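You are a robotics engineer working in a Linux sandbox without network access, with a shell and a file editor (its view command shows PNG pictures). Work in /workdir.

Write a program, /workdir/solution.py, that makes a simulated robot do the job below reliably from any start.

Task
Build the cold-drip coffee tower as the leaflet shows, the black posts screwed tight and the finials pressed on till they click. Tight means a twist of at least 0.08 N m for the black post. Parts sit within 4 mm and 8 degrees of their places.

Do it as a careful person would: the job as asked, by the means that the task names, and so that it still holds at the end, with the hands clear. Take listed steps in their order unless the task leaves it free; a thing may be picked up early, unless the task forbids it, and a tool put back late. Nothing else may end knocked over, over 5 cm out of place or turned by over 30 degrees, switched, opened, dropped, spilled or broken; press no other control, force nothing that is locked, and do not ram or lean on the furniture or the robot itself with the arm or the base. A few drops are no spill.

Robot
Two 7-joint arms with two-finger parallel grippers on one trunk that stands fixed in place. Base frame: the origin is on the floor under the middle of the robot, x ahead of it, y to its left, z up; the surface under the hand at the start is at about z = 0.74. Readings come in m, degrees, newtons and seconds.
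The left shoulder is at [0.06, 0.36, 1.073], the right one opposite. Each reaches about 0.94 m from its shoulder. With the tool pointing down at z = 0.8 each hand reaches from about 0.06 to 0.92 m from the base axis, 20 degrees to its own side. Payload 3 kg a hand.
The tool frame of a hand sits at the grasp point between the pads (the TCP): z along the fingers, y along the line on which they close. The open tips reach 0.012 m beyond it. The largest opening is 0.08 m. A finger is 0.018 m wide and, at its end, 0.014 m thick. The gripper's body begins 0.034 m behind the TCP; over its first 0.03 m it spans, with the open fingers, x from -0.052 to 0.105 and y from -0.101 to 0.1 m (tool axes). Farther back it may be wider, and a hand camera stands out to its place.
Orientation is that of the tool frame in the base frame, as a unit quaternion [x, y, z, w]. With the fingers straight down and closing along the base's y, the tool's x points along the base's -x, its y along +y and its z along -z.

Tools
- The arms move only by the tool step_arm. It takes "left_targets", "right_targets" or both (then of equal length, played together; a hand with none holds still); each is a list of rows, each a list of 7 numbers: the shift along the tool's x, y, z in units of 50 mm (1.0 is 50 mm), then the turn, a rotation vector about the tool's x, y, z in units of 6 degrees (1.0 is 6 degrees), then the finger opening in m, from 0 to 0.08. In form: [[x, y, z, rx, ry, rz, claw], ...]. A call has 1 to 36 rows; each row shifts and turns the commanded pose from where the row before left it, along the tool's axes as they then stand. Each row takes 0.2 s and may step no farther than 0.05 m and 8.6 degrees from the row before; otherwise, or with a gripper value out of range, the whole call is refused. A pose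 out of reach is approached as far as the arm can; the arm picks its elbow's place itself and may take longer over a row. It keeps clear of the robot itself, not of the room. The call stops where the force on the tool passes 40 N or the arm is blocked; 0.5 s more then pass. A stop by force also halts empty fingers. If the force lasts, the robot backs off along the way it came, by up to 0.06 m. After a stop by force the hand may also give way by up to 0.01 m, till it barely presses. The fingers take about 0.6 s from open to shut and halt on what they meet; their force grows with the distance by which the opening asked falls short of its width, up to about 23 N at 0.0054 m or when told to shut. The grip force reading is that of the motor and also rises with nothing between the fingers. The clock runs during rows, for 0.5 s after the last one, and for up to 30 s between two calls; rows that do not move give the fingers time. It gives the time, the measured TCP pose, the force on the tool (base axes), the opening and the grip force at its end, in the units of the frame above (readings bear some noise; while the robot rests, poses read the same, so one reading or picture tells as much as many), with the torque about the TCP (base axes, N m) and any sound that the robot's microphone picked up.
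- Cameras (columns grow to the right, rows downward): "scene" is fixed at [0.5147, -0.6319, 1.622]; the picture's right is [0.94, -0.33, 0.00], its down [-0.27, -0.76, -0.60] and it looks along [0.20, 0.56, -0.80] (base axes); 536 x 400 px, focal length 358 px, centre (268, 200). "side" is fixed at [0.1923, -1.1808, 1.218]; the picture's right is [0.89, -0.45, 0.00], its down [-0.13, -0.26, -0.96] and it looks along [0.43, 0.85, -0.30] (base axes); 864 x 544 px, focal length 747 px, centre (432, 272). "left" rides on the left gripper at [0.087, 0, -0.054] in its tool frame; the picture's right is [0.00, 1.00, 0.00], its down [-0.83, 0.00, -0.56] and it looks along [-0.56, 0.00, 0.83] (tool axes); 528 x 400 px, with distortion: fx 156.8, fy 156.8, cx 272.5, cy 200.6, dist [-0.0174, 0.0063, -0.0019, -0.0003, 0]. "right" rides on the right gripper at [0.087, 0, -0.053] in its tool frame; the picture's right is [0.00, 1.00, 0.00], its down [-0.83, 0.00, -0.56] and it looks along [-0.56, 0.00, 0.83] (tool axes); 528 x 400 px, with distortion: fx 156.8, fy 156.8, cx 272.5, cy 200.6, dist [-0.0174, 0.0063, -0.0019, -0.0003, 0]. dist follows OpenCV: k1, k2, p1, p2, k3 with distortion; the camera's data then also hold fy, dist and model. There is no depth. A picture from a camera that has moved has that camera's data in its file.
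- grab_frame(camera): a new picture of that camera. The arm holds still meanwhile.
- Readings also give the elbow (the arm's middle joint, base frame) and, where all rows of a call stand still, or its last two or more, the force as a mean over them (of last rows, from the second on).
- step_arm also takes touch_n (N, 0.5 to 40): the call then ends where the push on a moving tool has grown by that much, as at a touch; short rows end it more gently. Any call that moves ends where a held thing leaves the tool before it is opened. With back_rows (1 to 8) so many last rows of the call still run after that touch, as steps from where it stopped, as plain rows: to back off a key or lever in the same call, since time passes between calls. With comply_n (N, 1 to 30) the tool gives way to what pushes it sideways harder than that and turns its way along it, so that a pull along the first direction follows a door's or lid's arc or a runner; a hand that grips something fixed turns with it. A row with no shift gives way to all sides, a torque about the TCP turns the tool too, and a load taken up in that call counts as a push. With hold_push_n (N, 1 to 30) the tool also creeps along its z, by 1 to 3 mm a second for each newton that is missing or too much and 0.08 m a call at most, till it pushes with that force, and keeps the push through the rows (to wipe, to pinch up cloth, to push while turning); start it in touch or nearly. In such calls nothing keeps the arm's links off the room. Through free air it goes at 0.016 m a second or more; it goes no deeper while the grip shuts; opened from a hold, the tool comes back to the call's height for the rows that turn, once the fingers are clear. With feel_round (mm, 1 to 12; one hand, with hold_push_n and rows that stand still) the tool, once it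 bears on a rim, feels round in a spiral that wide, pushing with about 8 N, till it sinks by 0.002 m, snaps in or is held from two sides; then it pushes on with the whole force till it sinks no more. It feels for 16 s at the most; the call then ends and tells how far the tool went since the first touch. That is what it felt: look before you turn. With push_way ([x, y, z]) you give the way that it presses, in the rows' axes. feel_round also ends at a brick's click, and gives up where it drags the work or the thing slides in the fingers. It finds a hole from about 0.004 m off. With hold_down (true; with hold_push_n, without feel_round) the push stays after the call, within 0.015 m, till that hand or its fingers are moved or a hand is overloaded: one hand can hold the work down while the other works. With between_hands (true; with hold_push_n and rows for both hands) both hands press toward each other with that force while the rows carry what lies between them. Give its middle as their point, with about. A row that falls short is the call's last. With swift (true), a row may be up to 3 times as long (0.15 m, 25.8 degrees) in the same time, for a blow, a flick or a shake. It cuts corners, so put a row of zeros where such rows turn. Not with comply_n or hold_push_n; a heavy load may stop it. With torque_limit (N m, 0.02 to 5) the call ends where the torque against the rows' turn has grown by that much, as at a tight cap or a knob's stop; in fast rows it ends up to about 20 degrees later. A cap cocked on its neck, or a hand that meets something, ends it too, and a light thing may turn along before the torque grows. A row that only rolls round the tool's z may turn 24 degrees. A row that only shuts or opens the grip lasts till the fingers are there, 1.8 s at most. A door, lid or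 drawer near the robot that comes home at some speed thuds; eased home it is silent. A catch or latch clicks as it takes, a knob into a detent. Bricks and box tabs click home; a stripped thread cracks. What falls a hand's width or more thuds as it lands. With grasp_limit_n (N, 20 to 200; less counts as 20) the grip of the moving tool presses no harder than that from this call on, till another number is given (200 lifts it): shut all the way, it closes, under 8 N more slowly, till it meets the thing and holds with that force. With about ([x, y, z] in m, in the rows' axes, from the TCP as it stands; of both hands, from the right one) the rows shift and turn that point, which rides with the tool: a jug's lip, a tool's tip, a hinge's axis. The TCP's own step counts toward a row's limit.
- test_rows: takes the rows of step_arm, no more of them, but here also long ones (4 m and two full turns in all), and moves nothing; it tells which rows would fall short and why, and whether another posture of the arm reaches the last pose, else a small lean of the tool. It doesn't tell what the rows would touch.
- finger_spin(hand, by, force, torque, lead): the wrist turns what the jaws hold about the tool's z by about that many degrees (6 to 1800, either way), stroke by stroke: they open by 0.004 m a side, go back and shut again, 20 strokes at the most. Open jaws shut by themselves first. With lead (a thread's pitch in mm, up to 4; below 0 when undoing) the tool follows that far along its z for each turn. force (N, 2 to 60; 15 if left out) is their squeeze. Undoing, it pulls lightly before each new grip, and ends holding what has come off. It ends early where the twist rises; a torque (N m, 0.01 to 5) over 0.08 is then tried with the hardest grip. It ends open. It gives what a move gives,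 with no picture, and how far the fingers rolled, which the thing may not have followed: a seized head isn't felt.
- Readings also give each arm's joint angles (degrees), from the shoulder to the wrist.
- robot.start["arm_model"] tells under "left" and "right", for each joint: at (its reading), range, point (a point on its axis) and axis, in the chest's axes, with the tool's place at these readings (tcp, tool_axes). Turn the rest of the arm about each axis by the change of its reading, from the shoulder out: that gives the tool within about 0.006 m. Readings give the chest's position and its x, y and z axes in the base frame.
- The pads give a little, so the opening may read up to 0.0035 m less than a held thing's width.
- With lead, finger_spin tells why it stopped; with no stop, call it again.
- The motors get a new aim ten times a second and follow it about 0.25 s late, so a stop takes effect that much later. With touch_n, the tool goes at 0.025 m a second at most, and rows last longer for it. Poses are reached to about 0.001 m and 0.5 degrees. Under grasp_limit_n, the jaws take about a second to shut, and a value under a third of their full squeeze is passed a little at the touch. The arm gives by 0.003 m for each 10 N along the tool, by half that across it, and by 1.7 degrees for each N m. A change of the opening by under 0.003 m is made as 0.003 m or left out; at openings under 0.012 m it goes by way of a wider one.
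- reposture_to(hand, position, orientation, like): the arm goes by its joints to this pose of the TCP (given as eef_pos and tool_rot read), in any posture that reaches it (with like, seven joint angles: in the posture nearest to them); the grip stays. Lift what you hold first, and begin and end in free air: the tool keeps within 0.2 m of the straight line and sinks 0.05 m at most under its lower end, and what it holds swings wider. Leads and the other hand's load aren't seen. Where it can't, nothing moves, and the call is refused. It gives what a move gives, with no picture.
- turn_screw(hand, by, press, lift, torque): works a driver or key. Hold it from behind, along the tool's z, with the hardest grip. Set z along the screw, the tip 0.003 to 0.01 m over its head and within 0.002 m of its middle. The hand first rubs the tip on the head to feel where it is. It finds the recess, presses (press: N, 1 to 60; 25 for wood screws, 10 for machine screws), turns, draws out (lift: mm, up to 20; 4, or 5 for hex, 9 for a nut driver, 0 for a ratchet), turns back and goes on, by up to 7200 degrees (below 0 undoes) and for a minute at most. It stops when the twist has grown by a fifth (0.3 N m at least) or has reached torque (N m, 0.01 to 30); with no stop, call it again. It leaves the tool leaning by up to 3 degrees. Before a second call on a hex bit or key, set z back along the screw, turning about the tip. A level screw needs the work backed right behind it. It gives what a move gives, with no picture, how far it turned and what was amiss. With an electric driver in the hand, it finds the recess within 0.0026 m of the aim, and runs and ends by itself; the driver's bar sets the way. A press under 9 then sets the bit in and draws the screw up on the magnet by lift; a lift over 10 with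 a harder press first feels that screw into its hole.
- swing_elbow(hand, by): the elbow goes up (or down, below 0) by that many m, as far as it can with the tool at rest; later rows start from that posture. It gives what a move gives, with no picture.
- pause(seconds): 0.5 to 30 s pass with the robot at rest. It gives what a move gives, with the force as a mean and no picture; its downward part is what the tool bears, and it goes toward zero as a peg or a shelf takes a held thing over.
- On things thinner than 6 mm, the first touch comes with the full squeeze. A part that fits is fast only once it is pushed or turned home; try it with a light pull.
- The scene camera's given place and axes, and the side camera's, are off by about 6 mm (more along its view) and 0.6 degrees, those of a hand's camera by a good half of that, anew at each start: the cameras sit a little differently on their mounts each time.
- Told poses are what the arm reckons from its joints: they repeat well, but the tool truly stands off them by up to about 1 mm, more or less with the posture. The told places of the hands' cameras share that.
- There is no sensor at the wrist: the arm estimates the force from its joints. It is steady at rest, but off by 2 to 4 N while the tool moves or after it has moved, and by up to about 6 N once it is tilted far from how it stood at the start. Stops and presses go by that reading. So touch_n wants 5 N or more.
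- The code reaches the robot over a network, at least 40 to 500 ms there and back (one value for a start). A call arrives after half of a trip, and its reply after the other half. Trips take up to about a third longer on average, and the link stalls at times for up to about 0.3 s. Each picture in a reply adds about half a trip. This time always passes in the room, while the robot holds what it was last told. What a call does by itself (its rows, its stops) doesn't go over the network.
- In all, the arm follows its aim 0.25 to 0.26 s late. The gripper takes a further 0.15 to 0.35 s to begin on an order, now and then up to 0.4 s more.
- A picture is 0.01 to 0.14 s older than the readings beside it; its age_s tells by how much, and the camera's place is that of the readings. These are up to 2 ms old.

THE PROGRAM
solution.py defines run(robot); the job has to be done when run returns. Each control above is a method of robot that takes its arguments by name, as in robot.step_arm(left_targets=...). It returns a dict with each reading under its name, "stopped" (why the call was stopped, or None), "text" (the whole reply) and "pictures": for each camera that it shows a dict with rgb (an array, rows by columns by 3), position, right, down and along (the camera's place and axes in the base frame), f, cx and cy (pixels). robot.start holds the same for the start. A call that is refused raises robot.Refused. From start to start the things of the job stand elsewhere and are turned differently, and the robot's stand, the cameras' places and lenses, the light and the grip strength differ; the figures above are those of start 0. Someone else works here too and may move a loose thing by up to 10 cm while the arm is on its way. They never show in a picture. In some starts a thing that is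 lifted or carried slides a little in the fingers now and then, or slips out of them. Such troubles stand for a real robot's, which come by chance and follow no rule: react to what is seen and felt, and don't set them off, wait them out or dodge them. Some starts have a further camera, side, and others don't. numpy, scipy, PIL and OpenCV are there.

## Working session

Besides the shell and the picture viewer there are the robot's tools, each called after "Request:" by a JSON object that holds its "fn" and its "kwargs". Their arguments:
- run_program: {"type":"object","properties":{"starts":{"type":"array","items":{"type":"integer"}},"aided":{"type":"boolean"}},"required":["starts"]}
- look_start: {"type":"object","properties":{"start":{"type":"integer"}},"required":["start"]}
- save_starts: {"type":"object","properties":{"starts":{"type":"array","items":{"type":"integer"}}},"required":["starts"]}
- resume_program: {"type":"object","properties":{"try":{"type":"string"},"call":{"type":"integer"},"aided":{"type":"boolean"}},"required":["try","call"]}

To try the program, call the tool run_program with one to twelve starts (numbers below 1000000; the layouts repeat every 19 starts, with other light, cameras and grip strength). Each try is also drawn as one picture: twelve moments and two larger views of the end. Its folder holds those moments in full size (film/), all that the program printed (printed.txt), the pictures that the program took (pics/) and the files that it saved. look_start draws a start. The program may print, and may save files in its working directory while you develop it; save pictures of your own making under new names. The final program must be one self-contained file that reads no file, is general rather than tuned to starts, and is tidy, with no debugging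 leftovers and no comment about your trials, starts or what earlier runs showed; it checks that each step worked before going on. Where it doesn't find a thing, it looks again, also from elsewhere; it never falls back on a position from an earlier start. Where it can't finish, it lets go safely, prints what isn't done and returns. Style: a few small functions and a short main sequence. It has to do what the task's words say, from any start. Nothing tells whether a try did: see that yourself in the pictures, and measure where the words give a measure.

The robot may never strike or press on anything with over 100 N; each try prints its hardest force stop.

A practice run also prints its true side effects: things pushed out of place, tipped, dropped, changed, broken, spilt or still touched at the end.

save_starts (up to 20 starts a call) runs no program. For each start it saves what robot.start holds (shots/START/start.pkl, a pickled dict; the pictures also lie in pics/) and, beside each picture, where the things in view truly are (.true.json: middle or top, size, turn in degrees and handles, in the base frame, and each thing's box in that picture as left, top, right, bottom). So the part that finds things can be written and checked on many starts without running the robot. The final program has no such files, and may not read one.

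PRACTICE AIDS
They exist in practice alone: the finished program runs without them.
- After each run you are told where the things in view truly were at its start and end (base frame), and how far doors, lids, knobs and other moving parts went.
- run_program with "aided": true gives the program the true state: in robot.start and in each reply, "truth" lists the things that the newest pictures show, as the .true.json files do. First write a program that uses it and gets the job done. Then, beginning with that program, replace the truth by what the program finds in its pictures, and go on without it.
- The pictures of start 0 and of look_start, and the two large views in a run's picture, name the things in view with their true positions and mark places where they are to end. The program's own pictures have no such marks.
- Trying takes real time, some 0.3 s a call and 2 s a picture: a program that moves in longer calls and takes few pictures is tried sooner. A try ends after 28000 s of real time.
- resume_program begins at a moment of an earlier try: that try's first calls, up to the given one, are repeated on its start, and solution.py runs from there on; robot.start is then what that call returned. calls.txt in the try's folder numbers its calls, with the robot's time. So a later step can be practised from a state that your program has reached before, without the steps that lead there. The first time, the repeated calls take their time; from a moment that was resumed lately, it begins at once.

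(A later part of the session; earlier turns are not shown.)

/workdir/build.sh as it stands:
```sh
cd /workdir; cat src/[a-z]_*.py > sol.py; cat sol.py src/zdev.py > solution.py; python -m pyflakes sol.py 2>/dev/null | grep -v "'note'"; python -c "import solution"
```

```bash
cd /workdir && cat src/zdev.py src/xexp3.py src/xexp4.py; cat dv.py t30.py t40.py sm.py
```

```text
# ================================================================ development harness
import sys, pickle, time, traceback
np.set_printoptions(precision=1, suppress=True, linewidth=200)
NAME={'tower base':'base','three-armed shelf':'shelf','brass finial':'finial','ceramic filter':'filter','sprinkler plate':'sprinkler','flask lid':'lid','drip needle':'needle','small carafe':'carafe','grounds cup':'cup','water flask':'flask','black post':'black post','brass post':'brass post'}
REC={'pics':[],'fits':[],'truth':[],'states':{},'arms':[]}
class Proxy:
    def __init__(s,r): s.r=r; s.start=r.start; s.Refused=r.Refused; s.n=0; s.truth=r.start.get('truth',[]); s.clock=0
    def __getattr__(s,name):
        def call(**kw):
            rep=getattr(s.r,name)(**kw); s.n+=1; s.clock=rep.get('clock',s.clock)
            if 'truth' in rep: s.truth=rep['truth'] if isinstance(rep['truth'],list) else rep['truth'].get('things',[])
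            if name=='grab_frame':
                s.clock=s.clock
                REC['pics'].append(dict(rep['pictures'][kw['camera']],rgb=cv2.imencode('.png',np.asarray(rep['pictures'][kw['camera']]['rgb']))[1],call=s.n,side=kw['camera'],truth=s.truth)); rep['pictures'][kw['camera']]['no']=len(REC['pics'])-1
            else:
                REC['arms'].append((s.n,s.clock,name,*[np.r_[rep[a+'_eef_pos'],rep[a+'_tool_rot'],rep[a+'_elbow'],rep[a+'_joint angles'],rep[a+'_force'],rep[a+'_ft_torque'],rep[a+'_opening'],rep[a+'_grip_force']] for a in('left','right')]))
                extra={k:v for k,v in rep.items() if not k.startswith(('left','right','chest')) and k not in('text','clock','pictures','truth','stopped','taken','stops so far') and not k.startswith('stopped in')}
                why=rep['stopped']
                if why and 'as much as was asked' in why: why='T'
                if why or extra: print('   #%d %.0fs'%(s.n,s.clock),name,(why or '')[:150],extra)
            return rep
        return call
def tpose(t):
    p=np.array([*t['centre'][:2],t['foot_top_z'][0]]); k=NAME[t['name']]
    if k=='shelf': p-=0.016*heading(t['yaw']+90)
    return upright(p,t['yaw']+90)
def vs_truth(kind,pose):
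    c=[t for t in PX.truth if NAME.get(t['name'])==kind]
    if not c: return ''
    t=min(c,key=lambda t:np.linalg.norm(t['centre']-middle(kind,pose))); q=tpose(t)
    if t['tilt']>5 or pose.lean>5:
        e=middle(kind,pose)-t['centre']
        return 'miderr %s lean %.0f true %s'%(e*1e3,pose.lean,t['tilt']) if np.linalg.norm(e)<.06 else 'lean %.0f'%pose.lean
    if np.linalg.norm(q.p-pose.p)>0.04: return ''
    return 'err %s tilt %s'%((pose.p-q.p)*1e3,t['tilt'])+(' yaw %.1f'%wrap(pose.yaw-q.yaw,120) if kind in('base','shelf') else '')
_view=View.__init__
def _vinit(s,picture,camera,tool,opening):
    _view(s,picture,camera,tool,opening); REC['pics'][picture['no']].update(tool=(tool.p,tool.R),open=opening,camera=(camera.p,camera.R))
View.__init__=_vinit
def note(tag,kind,*a):
    h='#%d %.0fs %s %s'%(PX.n,PX.clock,tag,kind)
    if a and isinstance(a[0],Fit):
        d=a[1].inverse()@a[0].pose; REC['fits'].append((len(REC['pics'])-1,tag,kind,(a[1].p,a[1].R),(a[0].pose.p,a[0].pose.R),a[0].support))
        print(h,'pic',len(REC['pics'])-1,'sup %.2f'%a[0].support,'moved',(a[0].pose.p-a[1].p)*1e3,turn_of(d.R),vs_truth(kind,a[2] if len(a)>2 else a[0].pose))
    elif a and isinstance(a[0],Hand):
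        hd=a[0]; print(h,'f',hd.force,'open %.1f'%(hd.opening*1e3),'height %.1f'%(a[1]*1e3))
    elif a and isinstance(a[0],Plan):
        p=a[0]; print('=====',h,'cost %.2f'%p.cost,p.hand and p.hand.side,*(('take',p.take.p*1e3,'yaw %.0f pitch %.0f'%(p.take.yaw,180-p.take.lean),'put',p.put.p*1e3,'yaw %.0f pitch %.0f'%(p.put.yaw,180-p.put.lean)) if p.take and p.put else ()))
    elif a and isinstance(a[0],Bench):
        b=a[0]; REC['states']['survey']=dict(edges=b.edges,parts=[(p.kind,p.pose.p,p.pose.R) for p in [b.base]+b.parts]); print(h,np.array(b.edges)*1e3,[(hd.mount.p*1e3,turn_of(hd.mount.R),hd.offset*1e3) for hd in (b.left,b.right)])
        for p in [b.base]+b.parts: print('     ',p.kind,p.pose.p*1e3,'%.0f'%p.pose.yaw,vs_truth(p.kind,p.pose))
    else: print(h,*a)
_run=run
def run(robot):
    global PX
    out=sys.stdout; sys.stdout=open('log.txt','w',buffering=1); PX=Proxy(robot); t0=time.time()
    try: _run(PX)
    except Exception: traceback.print_exc(file=sys.stdout); print('FAILED',traceback.format_exc().split('\n')[-2][:150],file=out)
    finally:
        print('wall %.0f sim %.0f calls %d'%(time.time()-t0,PX.clock,PX.n))
        import resource; print('peak MB',resource.getrusage(0).ru_maxrss//1024)
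        pickle.dump(REC,open('rec.pkl','wb')); sys.stdout=out
_install=install
def install(bench,number):
    REC['states'][number,PX.n]=dict(edges=bench.edges,walls=bench.walls,fixtures=bench.fixtures,built=len(bench.built),parts=[(p.kind,p.pose.p,p.pose.R) for p in [bench.base]+bench.parts])
    try: return _install(bench,number)
    except Stuck:
        REC['states']['stuck']=dict(edges=bench.edges,walls=bench.walls,fixtures=bench.fixtures,built=len(bench.built),parts=[(p.kind,p.pose.p,p.pose.R) for p in [bench.base]+bench.parts]); raise

# ---- drop injection
import random, os
_seed=int(os.getcwd().split('start')[-1]) if 'start' in os.getcwd() else 0
_rng=random.Random(_seed)
_menu=[['carafe','needle','lid'],['cup','flask','finial'],['filter','brass post','needle'],['black post','sprinkler','flask'],['carafe','filter','shelf'],['cup','black post','needle']]
DROPS=list(_menu[_seed%6]); REC['drops']=[]
_move=Hand.move
def _dmove(s,*stations,step=0.045,**o):
    if s.load and len(stations)>3 and s.load.kind in DROPS and s.load.stood:
        DROPS.remove(s.load.kind); k=_rng.randint(1,max(1,int(len(stations)*.6)))
        _move(s,*stations[:k],step=step)
        s.claw=GRIPS[s.load.kind].width+0.008; r=s.pose.inverse()@stations[min(k+1,len(stations)-1)]; d=r.p/max(1,np.linalg.norm(r.p)/.03)/.05/3
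        s.read(s.robot.step_arm(**{s.side+'_targets':[[*map(float,d),0,0,0,s.claw]]*3}))
        print('DROP',s.load.kind,'row',k,'of',len(stations),'at',s.pose.p*1e3,'height %.0f'%((underside(s.load.kind,s.pose@s.load.pose)-TABLE)*1e3))
        s.grip(0); return 'dropped'
    return _move(s,*stations,step=step,**o)
Hand.move=_dmove

# ---- upend parts, then right them
import os
_seed=int(os.getcwd().split('start')[-1]) if 'start' in os.getcwd() else 0
def upend(bench,kind):
    part=bench.of_kind(kind)[-1]; hand=bench.right; room=bench.room([part])
    for pitch in (-49,-42,-35):
        (held,takes),=holds(part,pitch); c,take_=best_tool(hand,takes,.03,above_floor(room,part),GRIPS[kind].width+.018)
        if c<5: break
    else: print('cannot upend',kind); return False
    spots=table_spots(bench,part,.08,.02); free=beside(spots,room.columns).min(1); spots=spots[np.argsort(-free.clip(0,.13)+.1*distances(spots,part.pose.p,part.pose.p))[:25]]
    tools=[tool_pose(s+UP*.1,y,pitch+118) for s in spots for y in range(0,360,20)]
    tools=[t for t in tools if hand.spare_reach(t)>.04 and -170<hand.twist(t)<90 and 20<hand.bend(t)<110]
    put=min(tools,key=lambda t:awkwardness(hand,t,room))
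    carry(bench,part,Plan(0,hand,take_,put),0)
    hand.load=None; hand.grip(OPEN); print('UPENDED',kind,hand.pose.p*1e3); hand.rise(.06); bench.lost.append((kind,hand.pose.p)); return True
def righting(bench,kind):
    for _ in range(6):
        part=bench.of_kind(kind)[-1]; print('STATE',kind,'lean %.0f'%part.pose.lean,vs_truth(kind,part.pose))
        if standing(part.pose): return
        if not uncover(bench,part): move_aside(bench,part)
def _run(robot):
    bench=Bench(robot); persist(bench,survey); note('survey','',bench)
    for kind in (['lid','sprinkler','finial'],['sprinkler','finial','lid'],['finial','lid','sprinkler'])[_seed%3]:
        try:
            if persist(bench,upend,kind): persist(bench,righting,kind)
        except Stuck as e: print('STUCK',e); bench.lost=[]; free_hands(bench); bench.lost=[]
    withdraw(bench)
from sol import *
from mont import mont
import pickle,time
np.set_printoptions(precision=2,suppress=True,linewidth=170)
STARTS=(19,20,21,22,23,24,25,29,30,32)
NAME={'tower base':'base','three-armed shelf':'shelf','brass finial':'finial','ceramic filter':'filter','sprinkler plate':'sprinkler','flask lid':'lid','drip needle':'needle','small carafe':'carafe','grounds cup':'cup','water flask':'flask','black post':'black post','brass post':'brass post'}
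def load(s): return pickle.load(open(f'runs/008_start{s}/d1.pkl','rb'))
def tpose(t):
    p=np.array([*t['centre'][:2],t['foot_top_z'][0]]); k=NAME[t['name']]
    if k=='shelf': p-=0.016*heading(t['yaw']+90)
    return upright(p,t['yaw']+90)
def view(c,fix=None):
    return View(c,told_camera(c)@(fix or Pose([0,0,0])),Pose(*c['tool']),c['open'])
def overlay(v,items,half=None,z=5,gain=1.0,cam=None,size=400):
    cam=cam or v.camera
    uvs=[]
    for shape,pose in items:
        o=shape.outline(pose.inverse().apply(cam.p)); uvs.append(v.project(pose.apply(o.points),cam))
    uv=np.vstack(uvs); c=(uv.min(0)+uv.max(0))/2; half=half or np.ptp(uv,axis=0).max()/2+8
    z=size/2/half
    M=np.array([[z,0,size/2-z*c[0]],[0,z,size/2-z*c[1]]])
    im=cv2.warpAffine(np.clip(np.clip(v.rgb[...,::-1],0,9)**0.8*200*gain,0,255).astype(np.uint8),M,(size,size),flags=cv2.INTER_CUBIC)
    for (u,w),s in zip(uv,v.sees(uv)): cv2.circle(im,(int(round((u*z+M[0,2])*8)),int(round((w*z+M[1,2])*8))),8,(0,255,0) if s else (0,0,255),-1,cv2.LINE_AA,3)
    return im
CAMPLAY=np.array([3*MM,3*MM,4*MM,.5,.5,.5])
def calib(p,T,side):
    vs=[view(c) for k,c in p.items() if k[:2]=='c'+side]
    t=[t for t in T if t['name']=='tower base'][0] if side=='R' else sorted([t for t in T if t['name']=='three-armed shelf'],key=lambda t:t['centre'][0])[0]
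    f=fit(SHAPES[NAME[t['name']]],tpose(t),vs,[5*MM,5*MM,.3*MM,0,0,3],(8,6,4,3,2,2,2),CAMPLAY)
    return f,tpose(t),vs,SHAPES[NAME[t['name']]]
class Rec:
    def __init__(s,run):
        import glob
        s.R=pickle.load(open(glob.glob(f'runs/{run}*/rec.pkl')[-1],'rb')); s.pics=s.R['pics']
        s.fits=[(f[0],f[1],f[2],Pose(*f[3]),Pose(*f[4]),f[5]) for f in s.R['fits'] if len(f)==6]
    def pic(s,n): return dict(s.pics[n],rgb=cv2.imdecode(s.pics[n]['rgb'],1))
    def view(s,n,mount=None):
        c=s.pic(n); return View(c,told_camera(c)@mount if mount else Pose(*c['camera']) if 'camera' in c else told_camera(c)@Pose(*c['mount']),Pose(*c['tool']),c['open'])
    def show(s,n,tag=None,which=4,**kw):
        f=[f for f in s.fits if f[0]==n and tag in(None,f[1])][0]
        im=overlay(s.view(n),[(shape_of(f[2],f[which]),f[which])],**kw)
        cv2.putText(im,'%d %s %.2f'%(n,f[1],f[5]),(4,16),0,.55,(255,255,0),2); return im
def sheet(ims,name,cols=5):
    ims=list(ims); ims+=[ims[0]*0]*(-len(ims)%cols)
    cv2.imwrite(f'pics/{name}.png',np.vstack([np.hstack(ims[i:i+cols]) for i in range(0,len(ims),cols)]))
from dv import *
import sys
# show fits: args run:pic[:tag[:which]] ...
ims=[]; C={}
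for a in sys.argv[1:]:
    r,n,*t=a.split(':'); R=C.setdefault(r,Rec(r.replace('_','_start'))); im=R.show(int(n),t[0] if t else None,int(t[1]) if len(t)>1 else 4,size=320); cv2.putText(im,r,(4,310),0,.5,(255,255,0),1); ims.append(im)
sheet(ims,'a',min(5,len(ims)))
# rerun any_pose at the true place on recorded close looks
from dv import *
import sys,glob,os
for run in sys.argv[1:]:
    R=Rec(run)
    for f in R.fits:
        if f[1] not in('found','guess') or f[2]=='base': continue
        n=f[0]; T=[t for t in R.pics[n]['truth'] if NAME.get(t['name'])==f[2]]
        if not T: continue
        t=min(T,key=lambda t:gap(t['centre'],middle(f[2],f[4])))
        if gap(t['centre'],middle(f[2],f[4]))>0.06: continue
        vs=[R.view(k) for k in range(n-(1 if f[1]=='found' else 2),n+1)]
        t0=time.time(); r=any_pose(f[2],np.array(t['centre'])+[.004,-.003,0],vs,0.012,f[3] if f[1]=='found' else None)
        print(run[-3:],n,f[1],f[2],'was %.2f lean %.0f'%(f[5],f[4].lean),'| now %.2f lean %.0f true %s'%(r.support,r.pose.lean,t['tilt']),(middle(f[2],r.pose)-t['centre'])*1e3,'%.1fs'%(time.time()-t0))
import sys,re,glob,numpy as np
def nums(s): return np.array([float(x) for x in re.findall(r'-?\d+\.?\d*(?:e[-+]?\d+)?',s)])
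for d in sorted(glob.glob(f'runs/{sys.argv[1]}*')):
    L=open(d+'/log.txt').read().split('\n'); out=[]; n=0
    for l in L:
        m=re.search(r'err \[(.*?)\]',l); e=nums(m.group(1)) if m else None
        if l.startswith('      ') and '[' in l:
            n+=1
            if e is not None and np.hypot(*e[:2])>3: out.append('SURVEY %s %s'%(l.split('[')[0].strip(),e[:2]))
        m=re.match(r'#(\d+) \d+s (take|held|tower|check|found) (.*?) pic (\d+) sup (\S+) moved \[(.*?)\] \[(.*?)\]',l)
        if m:
            mv=nums(m.group(6)); rot=nums(m.group(7))
            if float(m.group(5))<0.55 or (e is not None and np.linalg.norm(e)>2.9) or (m.group(2)=='held' and (np.linalg.norm(mv)>3 or np.abs(rot).max()>2)):
                out.append('%s %s p%s s%s mv%s%s e%s'%(m.group(2),m.group(3),m.group(4),m.group(5),mv,rot if np.abs(rot).max()>1.5 else '',e))
        m=re.match(r'#(\d+) \d+s down (.*?) f .* height (\S+)',l)
        if m and abs(float(m.group(3))-{'black post':4,'finial':1}.get(m.group(2),0))>1.9: out.append('down %s %s'%(m.group(2),m.group(3)))
        if l and not l.startswith((' ','#','=','wall','Trace','During')): out.append('!! '+l[:90])
    print(d[5:],n,'|',' | '.join(out).replace('  ',' ').replace('[ ','['))
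```

```bash
cd /workdir && sh build.sh; ls runs | tail -8; grep -v '^   #' runs/017_start1002/log.txt | grep -v '^      ' | cut -c1-210
```

```text
016_start162
016_start163
017_start1000
017_start1001
017_start1002
017_start1003
017_start1004
017_start1005
#23 41s calib base pic 10 sup 0.80 moved [-0.8 -1.  -0. ] [0.  0.  1.7] err [ 0.6  0.4 -0. ] tilt 0 yaw 0.2
#42 77s calib shelf pic 19 sup 0.82 moved [-2.7 -0.8 -0. ] [ 0.  0. -0.] err [-0.1 -0.1 -0. ] tilt 0 yaw 0.1
#42 77s leaflet  0.6550600102222478 [ 780.2 -127.3  740. ] -1.6900944392822908
#42 77s survey  [ 344. -716.  616.] [(array([ 0.5,  0.2, -4.6]), array([-0.2,  0.3,  0.1]), array([ 0.8, -0.3,  0. ])), (array([-0. , -0.5, -2.5]), array([-0.1,  0.2,  0.2]), array([-0.2,  2. ,  0. ]))]
#45 102s take lid pic 20 sup 0.92 moved [-1.5 -0.1  0. ] [0. 0. 0.] err [-0.6  0.7  0. ] tilt 0
UPENDED lid [ 498.3 -570.1  840.6]
#60 138s guess lid pic 23 sup 0.97 moved [0. 0. 0.] [0. 0. 0.] miderr [ 0.8  0.6 -4.7] lean 1 true 180
#64 159s found lid pic 25 sup 0.80 moved [-0.8  0.   0.1] [-0.6  2.9  0. ] miderr [ 0.4  0.7 -4.7] lean 2 true 180
STATE lid lean 0 miderr [ 0.1  0.6 -4.7] lean 0 true 180
#66 164s take sprinkler pic 26 sup 0.52 moved [-3.9 -2.   0. ] [0. 0. 0.] err [-0.7 -0.5  0. ] tilt 0
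UPENDED sprinkler [489.8 264.6 839.2]
#80 196s guess sprinkler pic 29 sup 0.49 moved [0. 0. 0.] [0. 0. 0.] lean 86
#84 223s found sprinkler pic 31 sup 0.43 moved [  3.1  -7.7 -11.4] [25.6 -0.2 -1.6] lean 86
STATE sprinkler lean 86 lean 86
===== #84 223s aside sprinkler cost 0.96 right take [439.3  33.1 768.9] yaw -169 pitch 0 put [411.7 126.1 768.6] yaw 90 pitch 4
#89 242s take sprinkler pic 32 sup 0.45 moved [ 14.8 -11.5   0. ] [ 8.3 -0.  -0.6] lean 86
Trying again: the sprinkler has not come between the fingers.
#104 273s guess sprinkler pic 35 sup 0.71 moved [0. 0. 0.] [0. 0. 0.] miderr [0.7 0.5 3.3] lean 174 true 0
#110 315s found sprinkler pic 37 sup 0.63 moved [  0.   -1.1 -17.8] [  -0.1 -176.8    7.8] err [ 0.5  0.  -0. ] tilt 0
#114 327s felt  f [0.3 0.6 0.4] open 0.0 height -4.9
STATE sprinkler lean 0 err [-0.5  0.   0. ] tilt 0
#117 331s take finial pic 38 sup 0.66 moved [-0.9  0.7  0. ] [0. 0. 0.] 
UPENDED finial [480.4 253.3 840. ]
#134 366s guess finial pic 41 sup 0.65 moved [0. 0. 0.] [0. 0. 0.] 
#138 377s found finial pic 43 sup 0.61 moved [-10.6  -5.1  10.3] [-13.   92.4  13. ] lean 92
STATE finial lean 92 lean 92
===== #138 377s aside finial cost 2.20 left take [457.2 187.8 756.2] yaw 16 pitch 49 put [433.2 167.6 756.3] yaw -124 pitch 19
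#140 384s take finial pic 44 sup 0.64 moved [-1.2  0.1  0. ] [ 0. -0.  0.] lean 92
#146 397s held finial pic 45 sup 0.76 moved [-3.6 -5.7 -0.6] [ -0.1 -29.7   0. ] lean 5
#148 399s held finial pic 46 sup 0.66 moved [-0.  -1.1 -0.5] [0.  0.2 0. ] lean 24
#150 404s down finial f [2.6 1.2 1.4] open 18.6 height -1.6
Trying again: the finial has to be looked at anew.
#160 418s guess finial pic 49 sup 0.73 moved [0. 0. 0.] [0. 0. 0.] lean 92
#164 429s found finial pic 51 sup 0.74 moved [ 0.3 -1.4  0.8] [8.  0.6 0.3] lean 93
STATE finial lean 93 lean 93
===== #164 429s aside finial cost 0.21 right take [426.6 158.7 753.5] yaw 51 pitch 0 put [427.7 159.3 753.3] yaw -180 pitch 3
#168 447s take finial pic 52 sup 0.79 moved [0.1 1.1 0. ] [0.4 0.  0. ] lean 93
#174 459s held finial pic 53 sup 0.96 moved [0.5 0.1 0.1] [0.  0.1 0. ] lean 90
#176 463s down finial f [ 1.  -1.3 -1.5] open 18.6 height 0.5
STATE finial lean 90 lean 90
===== #178 465s aside finial cost 1.85 right take [428.5 158.3 756.7] yaw -0 pitch 49 put [402.2 158.4 756.6] yaw -0 pitch 17
#180 476s take finial pic 54 sup 0.69 moved [-2.4 -0.9  0. ] [-3.  0.  0.] lean 90
#186 486s held finial pic 55 sup 0.79 moved [ 6.1 -0.3  1.4] [  0.1 -23.4  -0.1] 
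#188 487s held finial pic 56 sup 0.84 moved [ 0.5 -0.1 -0.3] [0.  0.1 0. ] lean 24
#190 491s down finial f [-0.7 -1.5 -2.4] open 18.9 height 0.1
Trying again: the finial has to be looked at anew.
#203 515s guess finial pic 59 sup 0.80 moved [0. 0. 0.] [0. 0. 0.] lean 90
#207 524s found finial pic 61 sup 0.67 moved [-0.2 -0.5 -0.2] [ 0.5 -1.5 -0. ] lean 89
STATE finial lean 89 lean 89
===== #207 524s aside finial cost 3.41 right take [412.3 152.3 756.4] yaw -8 pitch 42 put [406.  153.2 756.8] yaw -8 pitch 23
#211 543s take finial pic 62 sup 0.25 moved [ 9.1 11.4  0. ] [-7.9  0.   0.1] lean 89
Trying again: the finial is not where it was.
#220 563s guess finial pic 65 sup 0.69 moved [0. 0. 0.] [0. 0. 0.] lean 90
#224 572s found finial pic 67 sup 0.61 moved [-7.4 16.4  1. ] [177.7   0.    1.5] lean 91
STATE finial lean 91 lean 91
===== #224 572s aside finial cost 4.24 left take [389.9 102.3 756.4] yaw -66 pitch 42 put [408.9 148.1 756.6] yaw -126 pitch 25
#226 580s take finial pic 68 sup 0.60 moved [-0.6 -0.1  0. ] [-4. -0. -0.] lean 91
#232 591s held finial pic 69 sup 0.72 moved [ 0.8  0.7 -0.6] [0.  0.4 0. ] lean 24
#234 595s down finial f [1.8 2.3 1.5] open 18.6 height -0.0
Trying again: the finial has to be looked at anew.
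#246 620s guess finial pic 72 sup 0.95 moved [0. 0. 0.] [0. 0. 0.] 
#252 638s found finial pic 74 sup 0.72 moved [0.1 0.2 0.5] [ 0.   0.5 -0. ] 
STATE finial lean 0 
wall 1042 sim 645 calls 253
peak MB 450
```

```bash
cd /workdir && grep -v '^   #' runs/017_start1005/log.txt | grep -v '^      ' | cut -c1-210 | head -40; echo; grep -v '^   #' runs/017_start1004/log.txt | grep -v '^      ' | cut -c1-210 | grep -i -A12 "finial" | head -40
```

```text
#23 39s calib base pic 10 sup 0.83 moved [-3.4  0.3 -0. ] [ 0.   0.  -1.7] err [-0.1 -0.8 -0. ] tilt 0 yaw 0.2
#44 76s calib shelf pic 19 sup 0.84 moved [ 0.4 -2.6 -0. ] [0.  0.  0.9] err [-1.4 -0.8 -0. ] tilt 0 yaw 0.1
#44 76s leaflet  0.6680843260918108 [844.5 -82.  740. ] -6.0998436056625
#44 76s survey  [ 396. -720.  526.] [(array([-0.9,  1. , -7.6]), array([-0.5,  0.1,  0.2]), array([ 0. , -0.7,  0. ])), (array([-0.3, -0.7, -2. ]), array([0.1, 0.3, 0.2]), array([1.4, 0.6, 0. ]))]
#48 100s take lid pic 20 sup 0.88 moved [-0.   0.5  0. ] [0. 0. 0.] err [-0.  -0.3  0. ] tilt 0
UPENDED lid [ 642.2 -480.   839.6]
#63 137s guess lid pic 23 sup 0.98 moved [0. 0. 0.] [0. 0. 0.] miderr [ 0.3 -0.8 -4.7] lean 0 true 180
#67 164s found lid pic 25 sup 0.83 moved [-0.2  0.3  0. ] [-1.7  1.6  0. ] miderr [ 0.4 -0.2 -4.6] lean 2 true 180
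STATE lid lean 0 miderr [ 0.2 -0.5 -4.6] lean 0 true 180
#69 170s take sprinkler pic 26 sup 0.64 moved [-0.3  0.3  0. ] [0. 0. 0.] err [-0.1 -0.4  0. ] tilt 0
UPENDED sprinkler [ 517.5 -575.5  840.2]
#85 203s guess sprinkler pic 29 sup 0.67 moved [0. 0. 0.] [0. 0. 0.] miderr [2.4 1.7 2.8] lean 173 true 0
#89 231s found sprinkler pic 31 sup 0.65 moved [ -3.3  -3.2 -17.6] [ -0.1 174.7  -8.8] err [-0.3 -0.7 -0.3] tilt 0
#93 244s felt  f [-0.3 -1.5  2.3] open 0.0 height -1.7
STATE sprinkler lean 180 miderr [-0.3 -0.7  0.5] lean 180 true 0
===== #94 245s aside cup cost 0.04 right take [ 692.8 -425.9  792. ] yaw -60 pitch 0 put [ 632.8 -645.9  792. ] yaw -30 pitch 0
#96 248s take cup pic 32 sup 0.70 moved [12.3  6.1  0. ] [0. 0. 0.] err [-0.8  0.3  0. ] tilt 0
#102 260s held cup pic 33 sup 0.68 moved [0.4 0.1 0. ] [-0.3 -0.2  0. ] err [0.7 0.2 0.4] tilt 1
#104 264s down cup f [ 0.5 -0.6  0.9] open 57.8 height 0.2
STATE sprinkler lean 180 miderr [-0.3 -0.7  0.5] lean 180 true 0
===== #106 266s aside sprinkler cost 0.48 right take [ 642.7 -437.7  754. ] yaw -60 pitch 0 put [ 502.7 -577.7  754. ] yaw -30 pitch 0
#108 277s take sprinkler pic 34 sup 0.56 moved [ 3.7 -3.1  0. ] [-0.  0. -8.] miderr [ 3.4 -3.8  0.5] lean 180 true 0
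#114 289s held sprinkler pic 35 sup 0.64 moved [ 1.1 -0.6 -1.5] [-2.9  1.7  0. ] miderr [ 4.5 -2.7 -1.4] lean 177 true 0
#116 290s held sprinkler pic 36 sup 0.75 moved [-0.2  0.1 -0.2] [ 0.2 -0.1 -0. ] miderr [ 5.  -3.1 -1.8] lean 180 true 3
#118 294s down sprinkler f [-1.5 -1.5  1.9] open 56.6 height -1.0
Trying again: the sprinkler has to be looked at anew.
#128 307s guess sprinkler pic 39 sup 0.59 moved [0. 0. 0.] [0. 0. 0.] err [ 0.1 -0.5 -0.7] tilt 0
#132 336s found sprinkler pic 41 sup 0.67 moved [-0.1 -0.1  0.5] [0.5 1.3 0. ] err [-0.  -0.6 -0.2] tilt 0
#139 353s felt  f [-1.8 -2.8  7.2] open 0.0 height -4.8
STATE sprinkler lean 0 err [-0.  -0.6  0. ] tilt 0
#143 360s take finial pic 42 sup 0.66 moved [1.7 0.2 0. ] [0. 0. 0.] 
UPENDED finial [506.4 -53.3 840.2]
#159 396s guess finial pic 45 sup 0.79 moved [0. 0. 0.] [0. 0. 0.] 
#164 415s found finial pic 47 sup 0.79 moved [ -0.2 -10.2  11.6] [-71.1  66.2  74.6] lean 89
STATE finial lean 89 lean 89
===== #164 415s aside finial cost 3.93 right take [491.2  61.7 756.4] yaw 95 pitch 42 put [472.2  -4.5 756.8] yaw 115 pitch 23
#168 432s take finial pic 48 sup 0.64 moved [ 0.2 -0.1  0. ] [ 4.4 -0.  -0.1] lean 89
#174 442s held finial pic 49 sup 0.64 moved [ 0.4 -1.1  0.4] [-0.  -0.2  0. ] lean 24
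#176 446s down finial f [-0.1 -1.3 -0.8] open 18.6 height 0.0
Trying again: the finial has to be looked at anew.

#46 98s take finial pic 20 sup 0.82 moved [-0.2  0.7  0. ] [0. 0. 0.] 
UPENDED finial [588.9 160.9 840.7]
#61 137s guess finial pic 23 sup 0.64 moved [0. 0. 0.] [0. 0. 0.] lean 90
#65 149s found finial pic 25 sup 0.68 moved [ 1.2  1.1 -0.9] [ 8.3 -2.4 -0.1] lean 88
STATE finial lean 88 lean 88
===== #65 149s aside shelf cost inf None
STUCK there is no way to move the shelf
#69 160s take lid pic 26 sup 0.98 moved [0.3 0.7 0. ] [0. 0. 0.] err [-0.9  0.6  0. ] tilt 0
UPENDED lid [ 657.8 -560.9  840. ]
#84 192s guess lid pic 29 sup 0.98 moved [0. 0. 0.] [0. 0. 0.] miderr [-0.9 -0.5 -4.3] lean 2 true 180
#88 213s found lid pic 31 sup 0.90 moved [ 0.2  0.4 -1.1] [1.1 0.6 0. ] miderr [-0.7 -0.2 -5.4] lean 1 true 180
STATE lid lean 0 miderr [-0.8 -0.3 -5.4] lean 0 true 180
#90 217s take sprinkler pic 32 sup 0.66 moved [-0.8 -0.2  0. ] [0. 0. 0.] err [-2.  -0.3  0. ] tilt 0
UPENDED sprinkler [ 771.4 -556.5  839.8]
#104 248s guess sprinkler pic 35 sup 0.70 moved [0. 0. 0.] [0. 0. 0.] miderr [-1.3 -0.6 -0.3] lean 89 true 90
#108 277s found sprinkler pic 37 sup 0.67 moved [ 0.4  0.3 -0.3] [-0.6  0.3  0. ] miderr [-0.8 -0.2 -0.7] lean 89 true 90
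STATE sprinkler lean 89 miderr [-0.8 -0.2 -0.4] lean 89 true 90
```

```bash
cd /workdir && python t30.py 017_1002:43 017_1002:44 017_1002:45 017_1002:46 017_1002:51 017_1002:52 017_1002:53 017_1002:54 017_1002:55 017_1002:56 017_1002:61 017_1002:67 017_1002:68 017_1002:69 017_1002:74
```

```text
(no output)
```

View /workdir/pics/a.png

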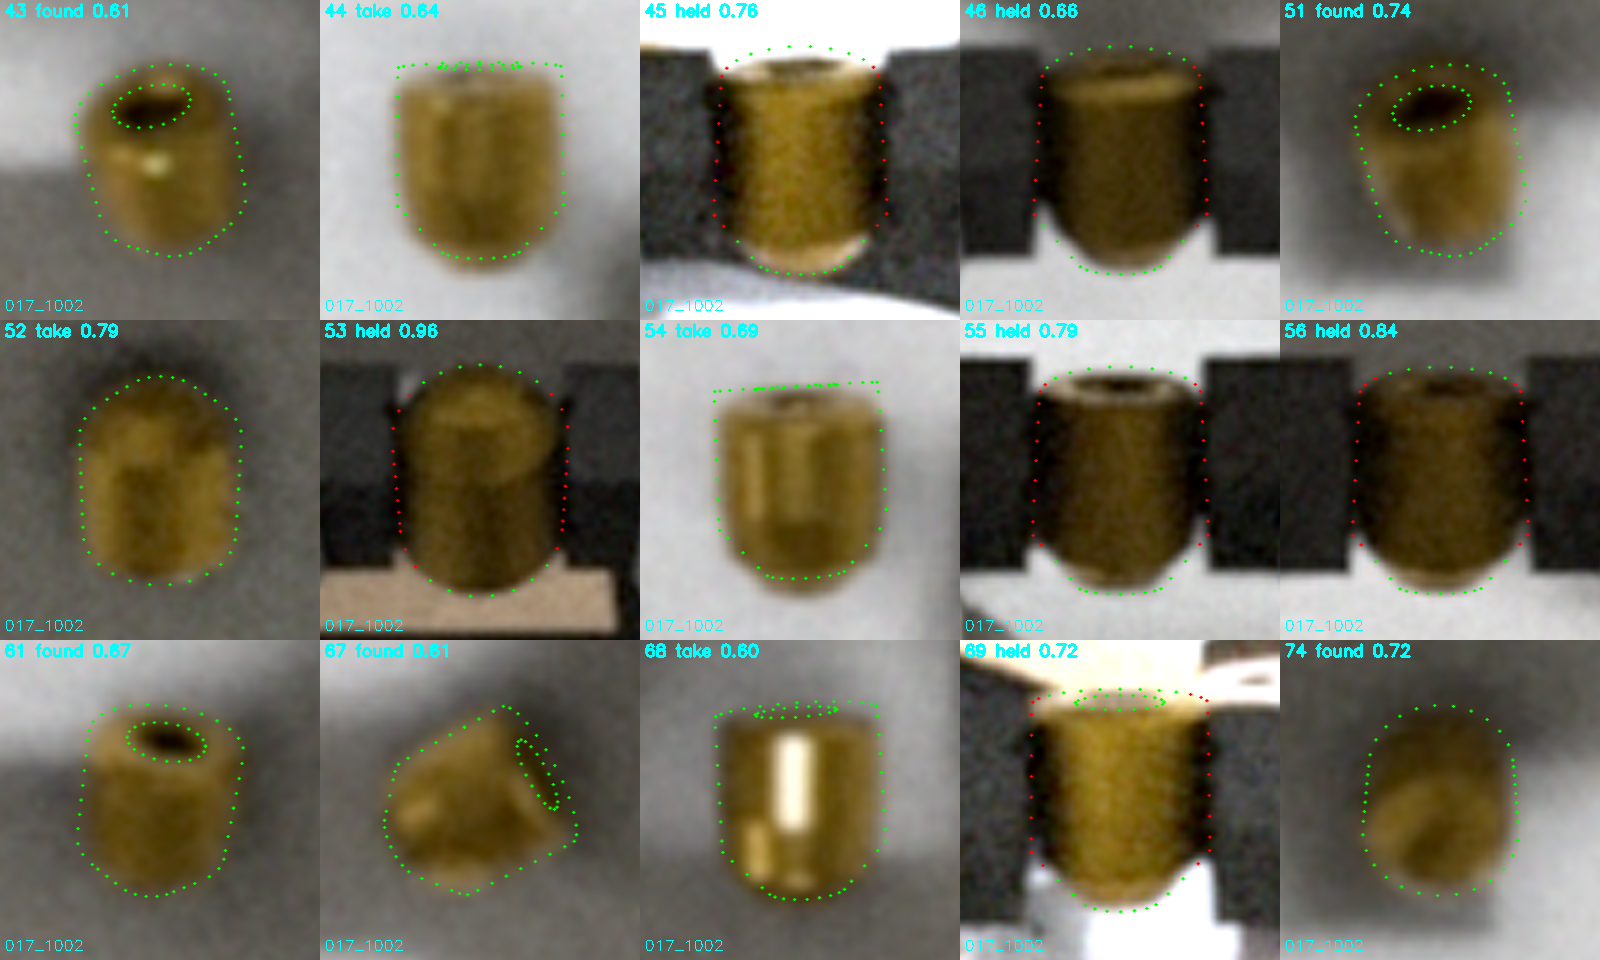

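```bash
cd /workdir && grep -h -E ' (found) ' runs/01[3-7]*/log.txt | grep -v 'found base' | sed -E 's/^#[0-9]+ [0-9]+s found //; s/pic [0-9]+ //; s/moved \[[^]]*\] \[[^]]*\]//' | sort | cut -c1-90 | awk '{printf "%s | ", $0} NR%2==0 {print ""}' | sed 's/  */ /g'
```

```text
black post sup 0.76 | black post sup 0.79 miderr [-0.2 -0.7 0.3] lean 90 true 90 | 
black post sup 0.84 | black post sup 0.86 | 
black post sup 0.88 err [-0.3 -0.1 -0.3] tilt 0 | black post sup 0.90 | 
black post sup 0.94 err [ 0.3 -0.1 -0.2] tilt 0 | brass post sup 0.66 miderr [ 0.1 -0.6 0.6] lean 90 true 90 | 
brass post sup 0.71 miderr [0.2 0.5 0.4] lean 81 true 81 | brass post sup 0.74 err [ 0. 0. -0.1] tilt 0 | 
brass post sup 0.74 err [1. 0.7 0. ] tilt 0 | brass post sup 0.74 miderr [0.3 0.4 0.6] lean 90 true 90 | 
brass post sup 0.75 err [-0. 0.3 0.4] tilt 0 | brass post sup 0.79 err [ 0.2 -0.2 0.7] tilt 0 | 
brass post sup 0.84 err [-0.6 -0.3 -0.2] tilt 0 | brass post sup 0.90 err [-0.8 -1. -0.5] tilt 0 | 
brass post sup 0.94 err [-0.8 -0.8 -0.3] tilt 0 | carafe sup 0.22 lean 90 | 
carafe sup 0.23 lean 89 | carafe sup 0.25 lean 91 | 
carafe sup 0.26 lean 90 | carafe sup 0.27 lean 89 | 
carafe sup 0.27 lean 91 | carafe sup 0.28 lean 92 | 
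carafe sup 0.31 lean 90 | carafe sup 0.31 lean 92 | 
carafe sup 0.31 miderr [-28.8 28. 2. ] lean 91 true 90 | carafe sup 0.32 lean 93 | 
carafe sup 0.36 lean 92 | carafe sup 0.40 lean 89 | 
carafe sup 0.59 miderr [ 0.5 0.1 -0.5] lean 89 true 90 | carafe sup 0.59 miderr [-0.5 -0.7 -0.2] lean 90 true 90 | 
carafe sup 0.69 err [ 0.7 -0.4 -0.3] tilt 0 | carafe sup 0.70 err [ 0.8 0.9 -1.1] tilt 0 | 
carafe sup 0.70 err [ 1.3 0.1 -0.3] tilt 0 | carafe sup 0.71 err [ 0.2 0.3 -1. ] tilt 0 | 
carafe sup 0.74 err [-0.3 0. -1.1] tilt 0 | cup sup 0.81 err [-0.3 -0.5 -1.4] tilt 0 | 
cup sup 0.83 err [-0.1 -0.8 -1.7] tilt 0 | cup sup 0.86 err [ 0.7 0.3 -1.8] tilt 0 | 
cup sup 0.89 err [-0.5 -0.4 -1.4] tilt 0 | cup sup 0.89 err [-1. -1.4 0.1] tilt 0 | 
filter sup 0.27 | filter sup 0.27 | 
filter sup 0.29 | filter sup 0.30 | 
filter sup 0.32 | filter sup 0.32 | 
filter sup 0.32 lean 105 | filter sup 0.32 lean 6 | 
filter sup 0.33 | filter sup 0.34 lean 107 | 
filter sup 0.35 | filter sup 0.36 lean 105 | 
filter sup 0.37 | filter sup 0.37 lean 110 | 
filter sup 0.37 lean 113 | filter sup 0.38 | 
filter sup 0.38 | filter sup 0.39 | 
filter sup 0.39 | filter sup 0.40 lean 110 | 
filter sup 0.41 lean 112 | filter sup 0.61 | 
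filter sup 0.62 err [-0.3 -0. -0.3] tilt 0 | filter sup 0.65 err [ 0.6 -1.1 -0. ] tilt 0 | 
filter sup 0.66 err [ 0.2 1. -0.1] tilt 0 | filter sup 0.68 err [ 0.2 -0.2 -0.6] tilt 0 | 
filter sup 0.68 err [ 0.5 -1.4 0.2] tilt 0 | filter sup 0.69 err [-0.6 -0.3 -0.7] tilt 0 | 
filter sup 0.70 err [0.4 0.4 0.2] tilt 0 | filter sup 0.71 err [-1. 0. -0.3] tilt 0 | 
finial sup 0.40 lean 90 | finial sup 0.40 lean 91 | 
finial sup 0.47 lean 90 | finial sup 0.47 lean 90 | 
finial sup 0.50 lean 90 | finial sup 0.52 lean 91 | 
finial sup 0.52 miderr [ 0.1 2.5 -1.3] lean 1 true 128 | finial sup 0.59 | 
finial sup 0.60 | finial sup 0.60 | 
finial sup 0.61 lean 91 | finial sup 0.61 lean 92 | 
finial sup 0.63 lean 89 | finial sup 0.63 miderr [-0. 0.5 -0.8] lean 90 true 99 | 
finial sup 0.65 | finial sup 0.67 lean 89 | 
finial sup 0.68 | finial sup 0.68 lean 88 | 
finial sup 0.72 | finial sup 0.72 err [-0.8 0.6 1.1] tilt 0 | 
finial sup 0.72 lean 90 | finial sup 0.74 lean 93 | 
finial sup 0.76 lean 91 | finial sup 0.77 lean 90 | 
finial sup 0.79 lean 89 | finial sup 0.80 | 
finial sup 0.83 lean 91 | finial sup 0.86 | 
finial sup 0.86 err [-0.4 0.1 0.1] tilt 0 | finial sup 0.87 err [-0. -0.1 -0.2] tilt 0 | 
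finial sup 0.88 | finial sup 0.89 | 
finial sup 0.89 err [ 0.5 0.2 -0.2] tilt 0 | finial sup 0.90 | 
finial sup 0.91 | finial sup 0.91 | 
finial sup 0.91 | finial sup 0.92 | 
finial sup 0.94 | finial sup 0.95 | 
flask sup 0.13 lean 89 | flask sup 0.14 lean 92 | 
flask sup 0.74 err [-0. 0.2 -1.2] tilt 0 | flask sup 0.76 err [ 0.3 -0.1 -1.6] tilt 0 | 
flask sup 0.78 err [-0. -0.5 -0.9] tilt 0 | lid sup 0.80 miderr [ 0.4 0.7 -4.7] lean 2 true 180 | 
lid sup 0.82 miderr [-0. 1.6 -4.5] lean 2 true 180 | lid sup 0.83 miderr [ 0.4 -0.2 -4.6] lean 2 true 180 | 
lid sup 0.86 err [ 0.9 0.5 -1.1] tilt 0 | lid sup 0.88 miderr [ 0.3 -0.6 -4.7] lean 1 true 180 | 
lid sup 0.90 miderr [-0.7 -0.2 -5.4] lean 1 true 180 | lid sup 0.92 | 
needle sup 0.57 miderr [ 1.9 1.5 -1.4] lean 86 true 87 | needle sup 0.58 err [ 0.1 0.9 -1.9] tilt 1 | 
needle sup 0.59 err [ 0.2 0.3 -1.7] tilt 1 | needle sup 0.63 miderr [0.3 0.7 1. ] lean 88 true 87 | 
needle sup 0.64 miderr [ 1.4 -1. -4.5] lean 89 true 94 | needle sup 0.74 miderr [-0.3 0.2 0.2] lean 87 true 87 | 
shelf sup 0.44 miderr [15.8 -6.3 -3.2] lean 2 true 11 | shelf sup 0.46 miderr [14.6 -7.3 -2.8] lean 3 true 11 | 
shelf sup 0.61 miderr [ 4.6 -16.1 3.4] lean 2 true 6 | shelf sup 0.78 err [ 0.3 -0.1 -0.4] tilt 0 yaw -0.4 | 
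shelf sup 0.79 err [ 0. -0. -0.1] tilt 0 yaw 0.8 | shelf sup 0.79 err [-0.1 -0.4 -0.6] tilt 0 yaw 0.9 | 
shelf sup 0.79 err [-0.3 -0.8 -0.2] tilt 0 yaw -0.1 | shelf sup 0.82 err [-0.4 -1.1 -0.7] tilt 0 yaw -0.3 | 
shelf sup 0.83 err [-0.4 -0.3 -0.2] tilt 0 yaw 0.2 | shelf sup 0.83 err [-1. -1.2 0.1] tilt 0 yaw -0.5 | 
sprinkler sup 0.21 lean 179 | sprinkler sup 0.23 | 
sprinkler sup 0.25 lean 178 | sprinkler sup 0.26 lean 92 | 
sprinkler sup 0.30 lean 91 | sprinkler sup 0.30 lean 93 | 
sprinkler sup 0.31 lean 90 | sprinkler sup 0.32 lean 90 | 
sprinkler sup 0.33 lean 179 | sprinkler sup 0.33 lean 91 | 
sprinkler sup 0.34 lean 179 | sprinkler sup 0.35 lean 179 | 
sprinkler sup 0.38 lean 176 | sprinkler sup 0.41 lean 89 | 
sprinkler sup 0.43 lean 86 | sprinkler sup 0.51 miderr [ 0.5 -0.7 -1. ] lean 177 true 180 | 
sprinkler sup 0.63 err [ 0.5 0. -0. ] tilt 0 | sprinkler sup 0.65 err [-0.3 -0.7 -0.3] tilt 0 | 
sprinkler sup 0.66 err [-0.4 0.4 -0.7] tilt 0 | sprinkler sup 0.66 miderr [0.1 1.1 1.1] lean 178 true 180 | 
sprinkler sup 0.67 err [-0. -0.6 -0.2] tilt 0 | sprinkler sup 0.67 miderr [-0.8 -0.2 -0.7] lean 89 true 90 | 
sprinkler sup 0.71 err [ 0.4 -0.8 -0.6] tilt 0 | sprinkler sup 0.71 err [-0.9 -0.9 -0.9] tilt 0 | 
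sprinkler sup 0.71 miderr [-0.2 -0.4 0.6] lean 179 true 180 | 
```

```bash
cd /workdir && grep -v '^   #' runs/017_start1003/log.txt | grep -v '^      ' | cut -c1-170 | sed -n 5,70p
```

```text
#46 123s take sprinkler pic 20 sup 0.64 moved [ 2.6 -1.1  0. ] [0. 0. 0.] err [ 0.8 -0.9  0. ] tilt 0
UPENDED sprinkler [514.4 269.5 838.6]
#63 166s guess sprinkler pic 23 sup 0.43 moved [0. 0. 0.] [0. 0. 0.] lean 179
#67 198s found sprinkler pic 25 sup 0.33 moved [ 12.4  -7.  -11.1] [ 0.2  0.1 -0. ] lean 179
Trying again: the left arm does not get to [0.5 0.4 1. ].
#76 225s guess sprinkler pic 28 sup 0.43 moved [0. 0. 0.] [0. 0. 0.] lean 179
#80 257s found sprinkler pic 30 sup 0.34 moved [ 12.1  -6.9 -11.4] [ 0.3 -0.6 -0. ] lean 179
#80 257s guess sprinkler pic 30 sup 0.37 moved [0. 0. 0.] [0. 0. 0.] lean 89
#86 274s found sprinkler pic 32 sup 0.31 moved [ 5.3 -5.8  6.6] [-13.    1.4   0.1] lean 90
#92 288s guess sprinkler pic 35 sup 0.42 moved [0. 0. 0.] [0. 0. 0.] lean 95
Trying again: the left arm does not get to [0.6 0.3 0.9].
#103 346s guess sprinkler pic 39 sup 0.44 moved [0. 0. 0.] [0. 0. 0.] lean 179
#107 382s found sprinkler pic 41 sup 0.35 moved [ 12.3  -7.8 -11.7] [ 1.4 -1.3  0. ] lean 179
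#107 382s guess sprinkler pic 41 sup 0.37 moved [0. 0. 0.] [0. 0. 0.] lean 90
#113 405s found sprinkler pic 43 sup 0.41 moved [-0.6 -2.  12. ] [-143.6   -0.5    0.7] lean 89
#119 419s guess sprinkler pic 46 sup 0.41 moved [0. 0. 0.] [0. 0. 0.] lean 92
#123 452s found sprinkler pic 48 sup 0.32 moved [14.3 -2.1 19.5] [-97.6  -1.   -1.9] lean 90
#123 452s guess sprinkler pic 48 sup 0.38 moved [0. 0. 0.] [0. 0. 0.] lean 91
#130 470s found sprinkler pic 50 sup 0.21 moved [ 13.1  -6.2 -24.2] [34.5 84.3 36. ] lean 179
#138 492s guess sprinkler pic 53 sup 0.53 moved [0. 0. 0.] [0. 0. 0.] lean 86
#143 530s found sprinkler pic 55 sup 0.30 moved [  5.9 -10.6 -10.9] [14.3  4.7 -0.3] lean 91
#143 530s guess sprinkler pic 55 sup 0.36 moved [0. 0. 0.] [0. 0. 0.] lean 87
#147 540s found sprinkler pic 57 sup 0.30 moved [-1.  -5.6 -0.5] [ 9.   6.4 -0.1] lean 93
#154 560s guess sprinkler pic 60 sup 0.45 moved [0. 0. 0.] [0. 0. 0.] lean 177
#158 598s found sprinkler pic 62 sup 0.23 moved [ 10.7 -13.5 -34.1] [ -0.1 176.6   2.8] 
#158 598s guess sprinkler pic 62 sup 0.45 moved [0. 0. 0.] [0. 0. 0.] lean 89
#162 607s found sprinkler pic 64 sup 0.26 moved [  0.7 -22.1  20.4] [-179.8   -0.1   -1.8] lean 92
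#168 621s guess sprinkler pic 67 sup 0.43 moved [0. 0. 0.] [0. 0. 0.] lean 86
#172 661s found sprinkler pic 69 sup 0.38 moved [-19.3 -11.8 -10.5] [-124.7    4.9 -124.2] lean 176
#172 661s guess sprinkler pic 69 sup 0.39 moved [0. 0. 0.] [0. 0. 0.] lean 91
#176 670s found sprinkler pic 71 sup 0.33 moved [-3.6 -0.  -1.9] [-4.9  0.1 -0.1] lean 91
#183 690s guess sprinkler pic 74 sup 0.44 moved [0. 0. 0.] [0. 0. 0.] lean 92
#190 740s found sprinkler pic 76 sup 0.25 moved [  9.8  -9.3 -13.7] [16.9 88.3 18.5] lean 178
#199 764s guess sprinkler pic 79 sup 0.66 moved [0. 0. 0.] [0. 0. 0.] miderr [ 0.3 -0.1  4. ] lean 178 true 0
#203 800s found sprinkler pic 81 sup 0.71 moved [  0.2  -0.8 -19.1] [  -0.  -177.7    0.7] err [ 0.4 -0.8 -0.6] tilt 0
#207 811s felt  f [-2.7  1.2  5.2] open 0.0 height -5.3
STATE sprinkler lean 0 err [-0.6 -0.8  0. ] tilt 0
#211 819s take finial pic 82 sup 0.98 moved [-0.   0.5  0. ] [0. 0. 0.] 
UPENDED finial [ 515.9 -575.5  840. ]
#226 861s guess finial pic 85 sup 0.88 moved [0. 0. 0.] [0. 0. 0.] lean 88
#230 872s found finial pic 87 sup 0.76 moved [-0.2 -0.1  0.9] [-0.5  2.9  0. ] lean 91
STATE finial lean 91 lean 91
===== #230 872s aside finial cost 2.07 right take [ 506.8 -556.1  756.2] yaw -111 pitch 49 put [ 547.6 -592.6  756.5] yaw 49 pitch 18
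#232 885s take finial pic 88 sup 0.68 moved [0.4 0.7 0. ] [-0.1  0.  -0. ] lean 91
#238 901s held finial pic 89 sup 0.83 moved [-1.3 -1.1  1.5] [ 0.  -0.4  0. ] lean 24
#240 907s down finial f [ 1.4 -0.8  1. ] open 18.9 height 0.6
Trying again: the finial has to be looked at anew.
#252 934s guess finial pic 92 sup 0.97 moved [0. 0. 0.] [0. 0. 0.] 
#256 945s found finial pic 94 sup 0.95 moved [-0.2 -0.3  0.4] [0.  0.6 0. ] 
STATE finial lean 0 
#259 953s take lid pic 95 sup 0.85 moved [-0.3  0.1  0. ] [0. 0. 0.] err [-0.7 -1.   0. ] tilt 0
UPENDED lid [589.3 198.8 840.1]
#273 990s guess lid pic 98 sup 0.93 moved [0. 0. 0.] [0. 0. 0.] miderr [ 0.3 -0.4 -4.5] lean 1 true 180
#277 1025s found lid pic 100 sup 0.88 moved [-0.1 -0.4 -0.2] [-0.8  0.3 -0. ] miderr [ 0.3 -0.6 -4.7] lean 1 true 180
STATE lid lean 0 miderr [ 0.2 -0.6 -4.7] lean 0 true 180
wall 1819 sim 1033 calls 279
peak MB 457
```

```bash
cd /workdir && grep -n -B4 'does not get to' runs/017_start1003/log.txt | cut -c1-260; cat t26.py; python t26.py 017_start1003 66 72 l; python t26.py 017_start1003 91 96 l; grep survey runs/017_start1003/log.txt | cut -c1-60; grep -i -E 'force|side eff' runs/017_start1003/*.txt | head -5 | cut -c1-300
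```

```text
25-UPENDED sprinkler [514.4 269.5 838.6]
26-#63 166s guess sprinkler pic 23 sup 0.43 moved [0. 0. 0.] [0. 0. 0.] lean 179
27-#67 198s found sprinkler pic 25 sup 0.33 moved [ 12.4  -7.  -11.1] [ 0.2  0.1 -0. ] lean 179
28-   #68 204s step_arm stopped in row 14 (left hand): the arm was blocked (forearm on something outside); the commanded pose is now the measured one {'the left forearm leant on something, up to 42 N': ''}
29:Trying again: the left arm does not get to [0.5 0.4 1. ].
--
32-#80 257s guess sprinkler pic 30 sup 0.37 moved [0. 0. 0.] [0. 0. 0.] lean 89
33-#86 274s found sprinkler pic 32 sup 0.31 moved [ 5.3 -5.8  6.6] [-13.    1.4   0.1] lean 90
34-#92 288s guess sprinkler pic 35 sup 0.42 moved [0. 0. 0.] [0. 0. 0.] lean 95
35-   #95 322s step_arm stopped in row 20 (left hand): the arm was blocked (forearm on something outside); the commanded pose is now the measured one {'the left forearm leant on something, up to 11 N': ''}
36:Trying again: the left arm does not get to [0.6 0.3 0.9].
from dv import *
import sys
R=Rec(sys.argv[1]); a,b=int(sys.argv[2]),int(sys.argv[3]); side=3 if len(sys.argv)>4 and sys.argv[4]=='l' else 4
for r in R.R['arms']:
    if a<=r[0]<=b:
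        x=r[side]; print(r[0],'%.1f'%r[1],r[2],x[:3]*1e3,'F',x[17:20],'T',x[20:23],'op %.1f'%(x[23]*1e3))
66 198.3 step_arm [528.8  98.4 837.9] F [ 0.2 -1.5 -1. ] T [-0.06 -0.09  0.17] op 80.0
68 204.5 step_arm [493.9 364.5 942.3] F [ 0.4 -1.2 -0.5] T [ 0.15 -0.1   0.08] op 80.0
69 209.0 step_arm [ 679.7  360.1 1199.6] F [ 0.8 -2.2 -0.5] T [ 0.14 -0.08 -0.03] op 80.0
70 211.6 reposture_to [ 680.   360.4 1200.5] F [-0.5 -2.3 -0.8] T [-0.03 -0.08  0.02] op 80.0
71 215.3 step_arm [514.7 269.4 959.1] F [ 0.3 -0.3  1.3] T [-0.29  0.13  0.01] op 80.0
91 288.0 step_arm [492.9 370.  959.6] F [ 0.2 -1.   0.9] T [ 0.01 -0.11  0.03] op 80.0
93 316.3 step_arm [563.2 302.  868.5] F [ 0.6 -0.2 -0.6] T [-0.23 -0.11  0.1 ] op 80.0
95 322.2 step_arm [598.4 318.7 914. ] F [ 1.3 -0.2  0. ] T [-0.11  0.14 -0.1 ] op 80.0
96 328.0 step_arm [ 679.3  360.  1200. ] F [ 0.5 -2.4 -0.2] T [ 0.23 -0.14  0.07] op 80.0
#42 96s survey  [ 392. -716. -106.] [(array([ 1.5, -2.5,  4.
```

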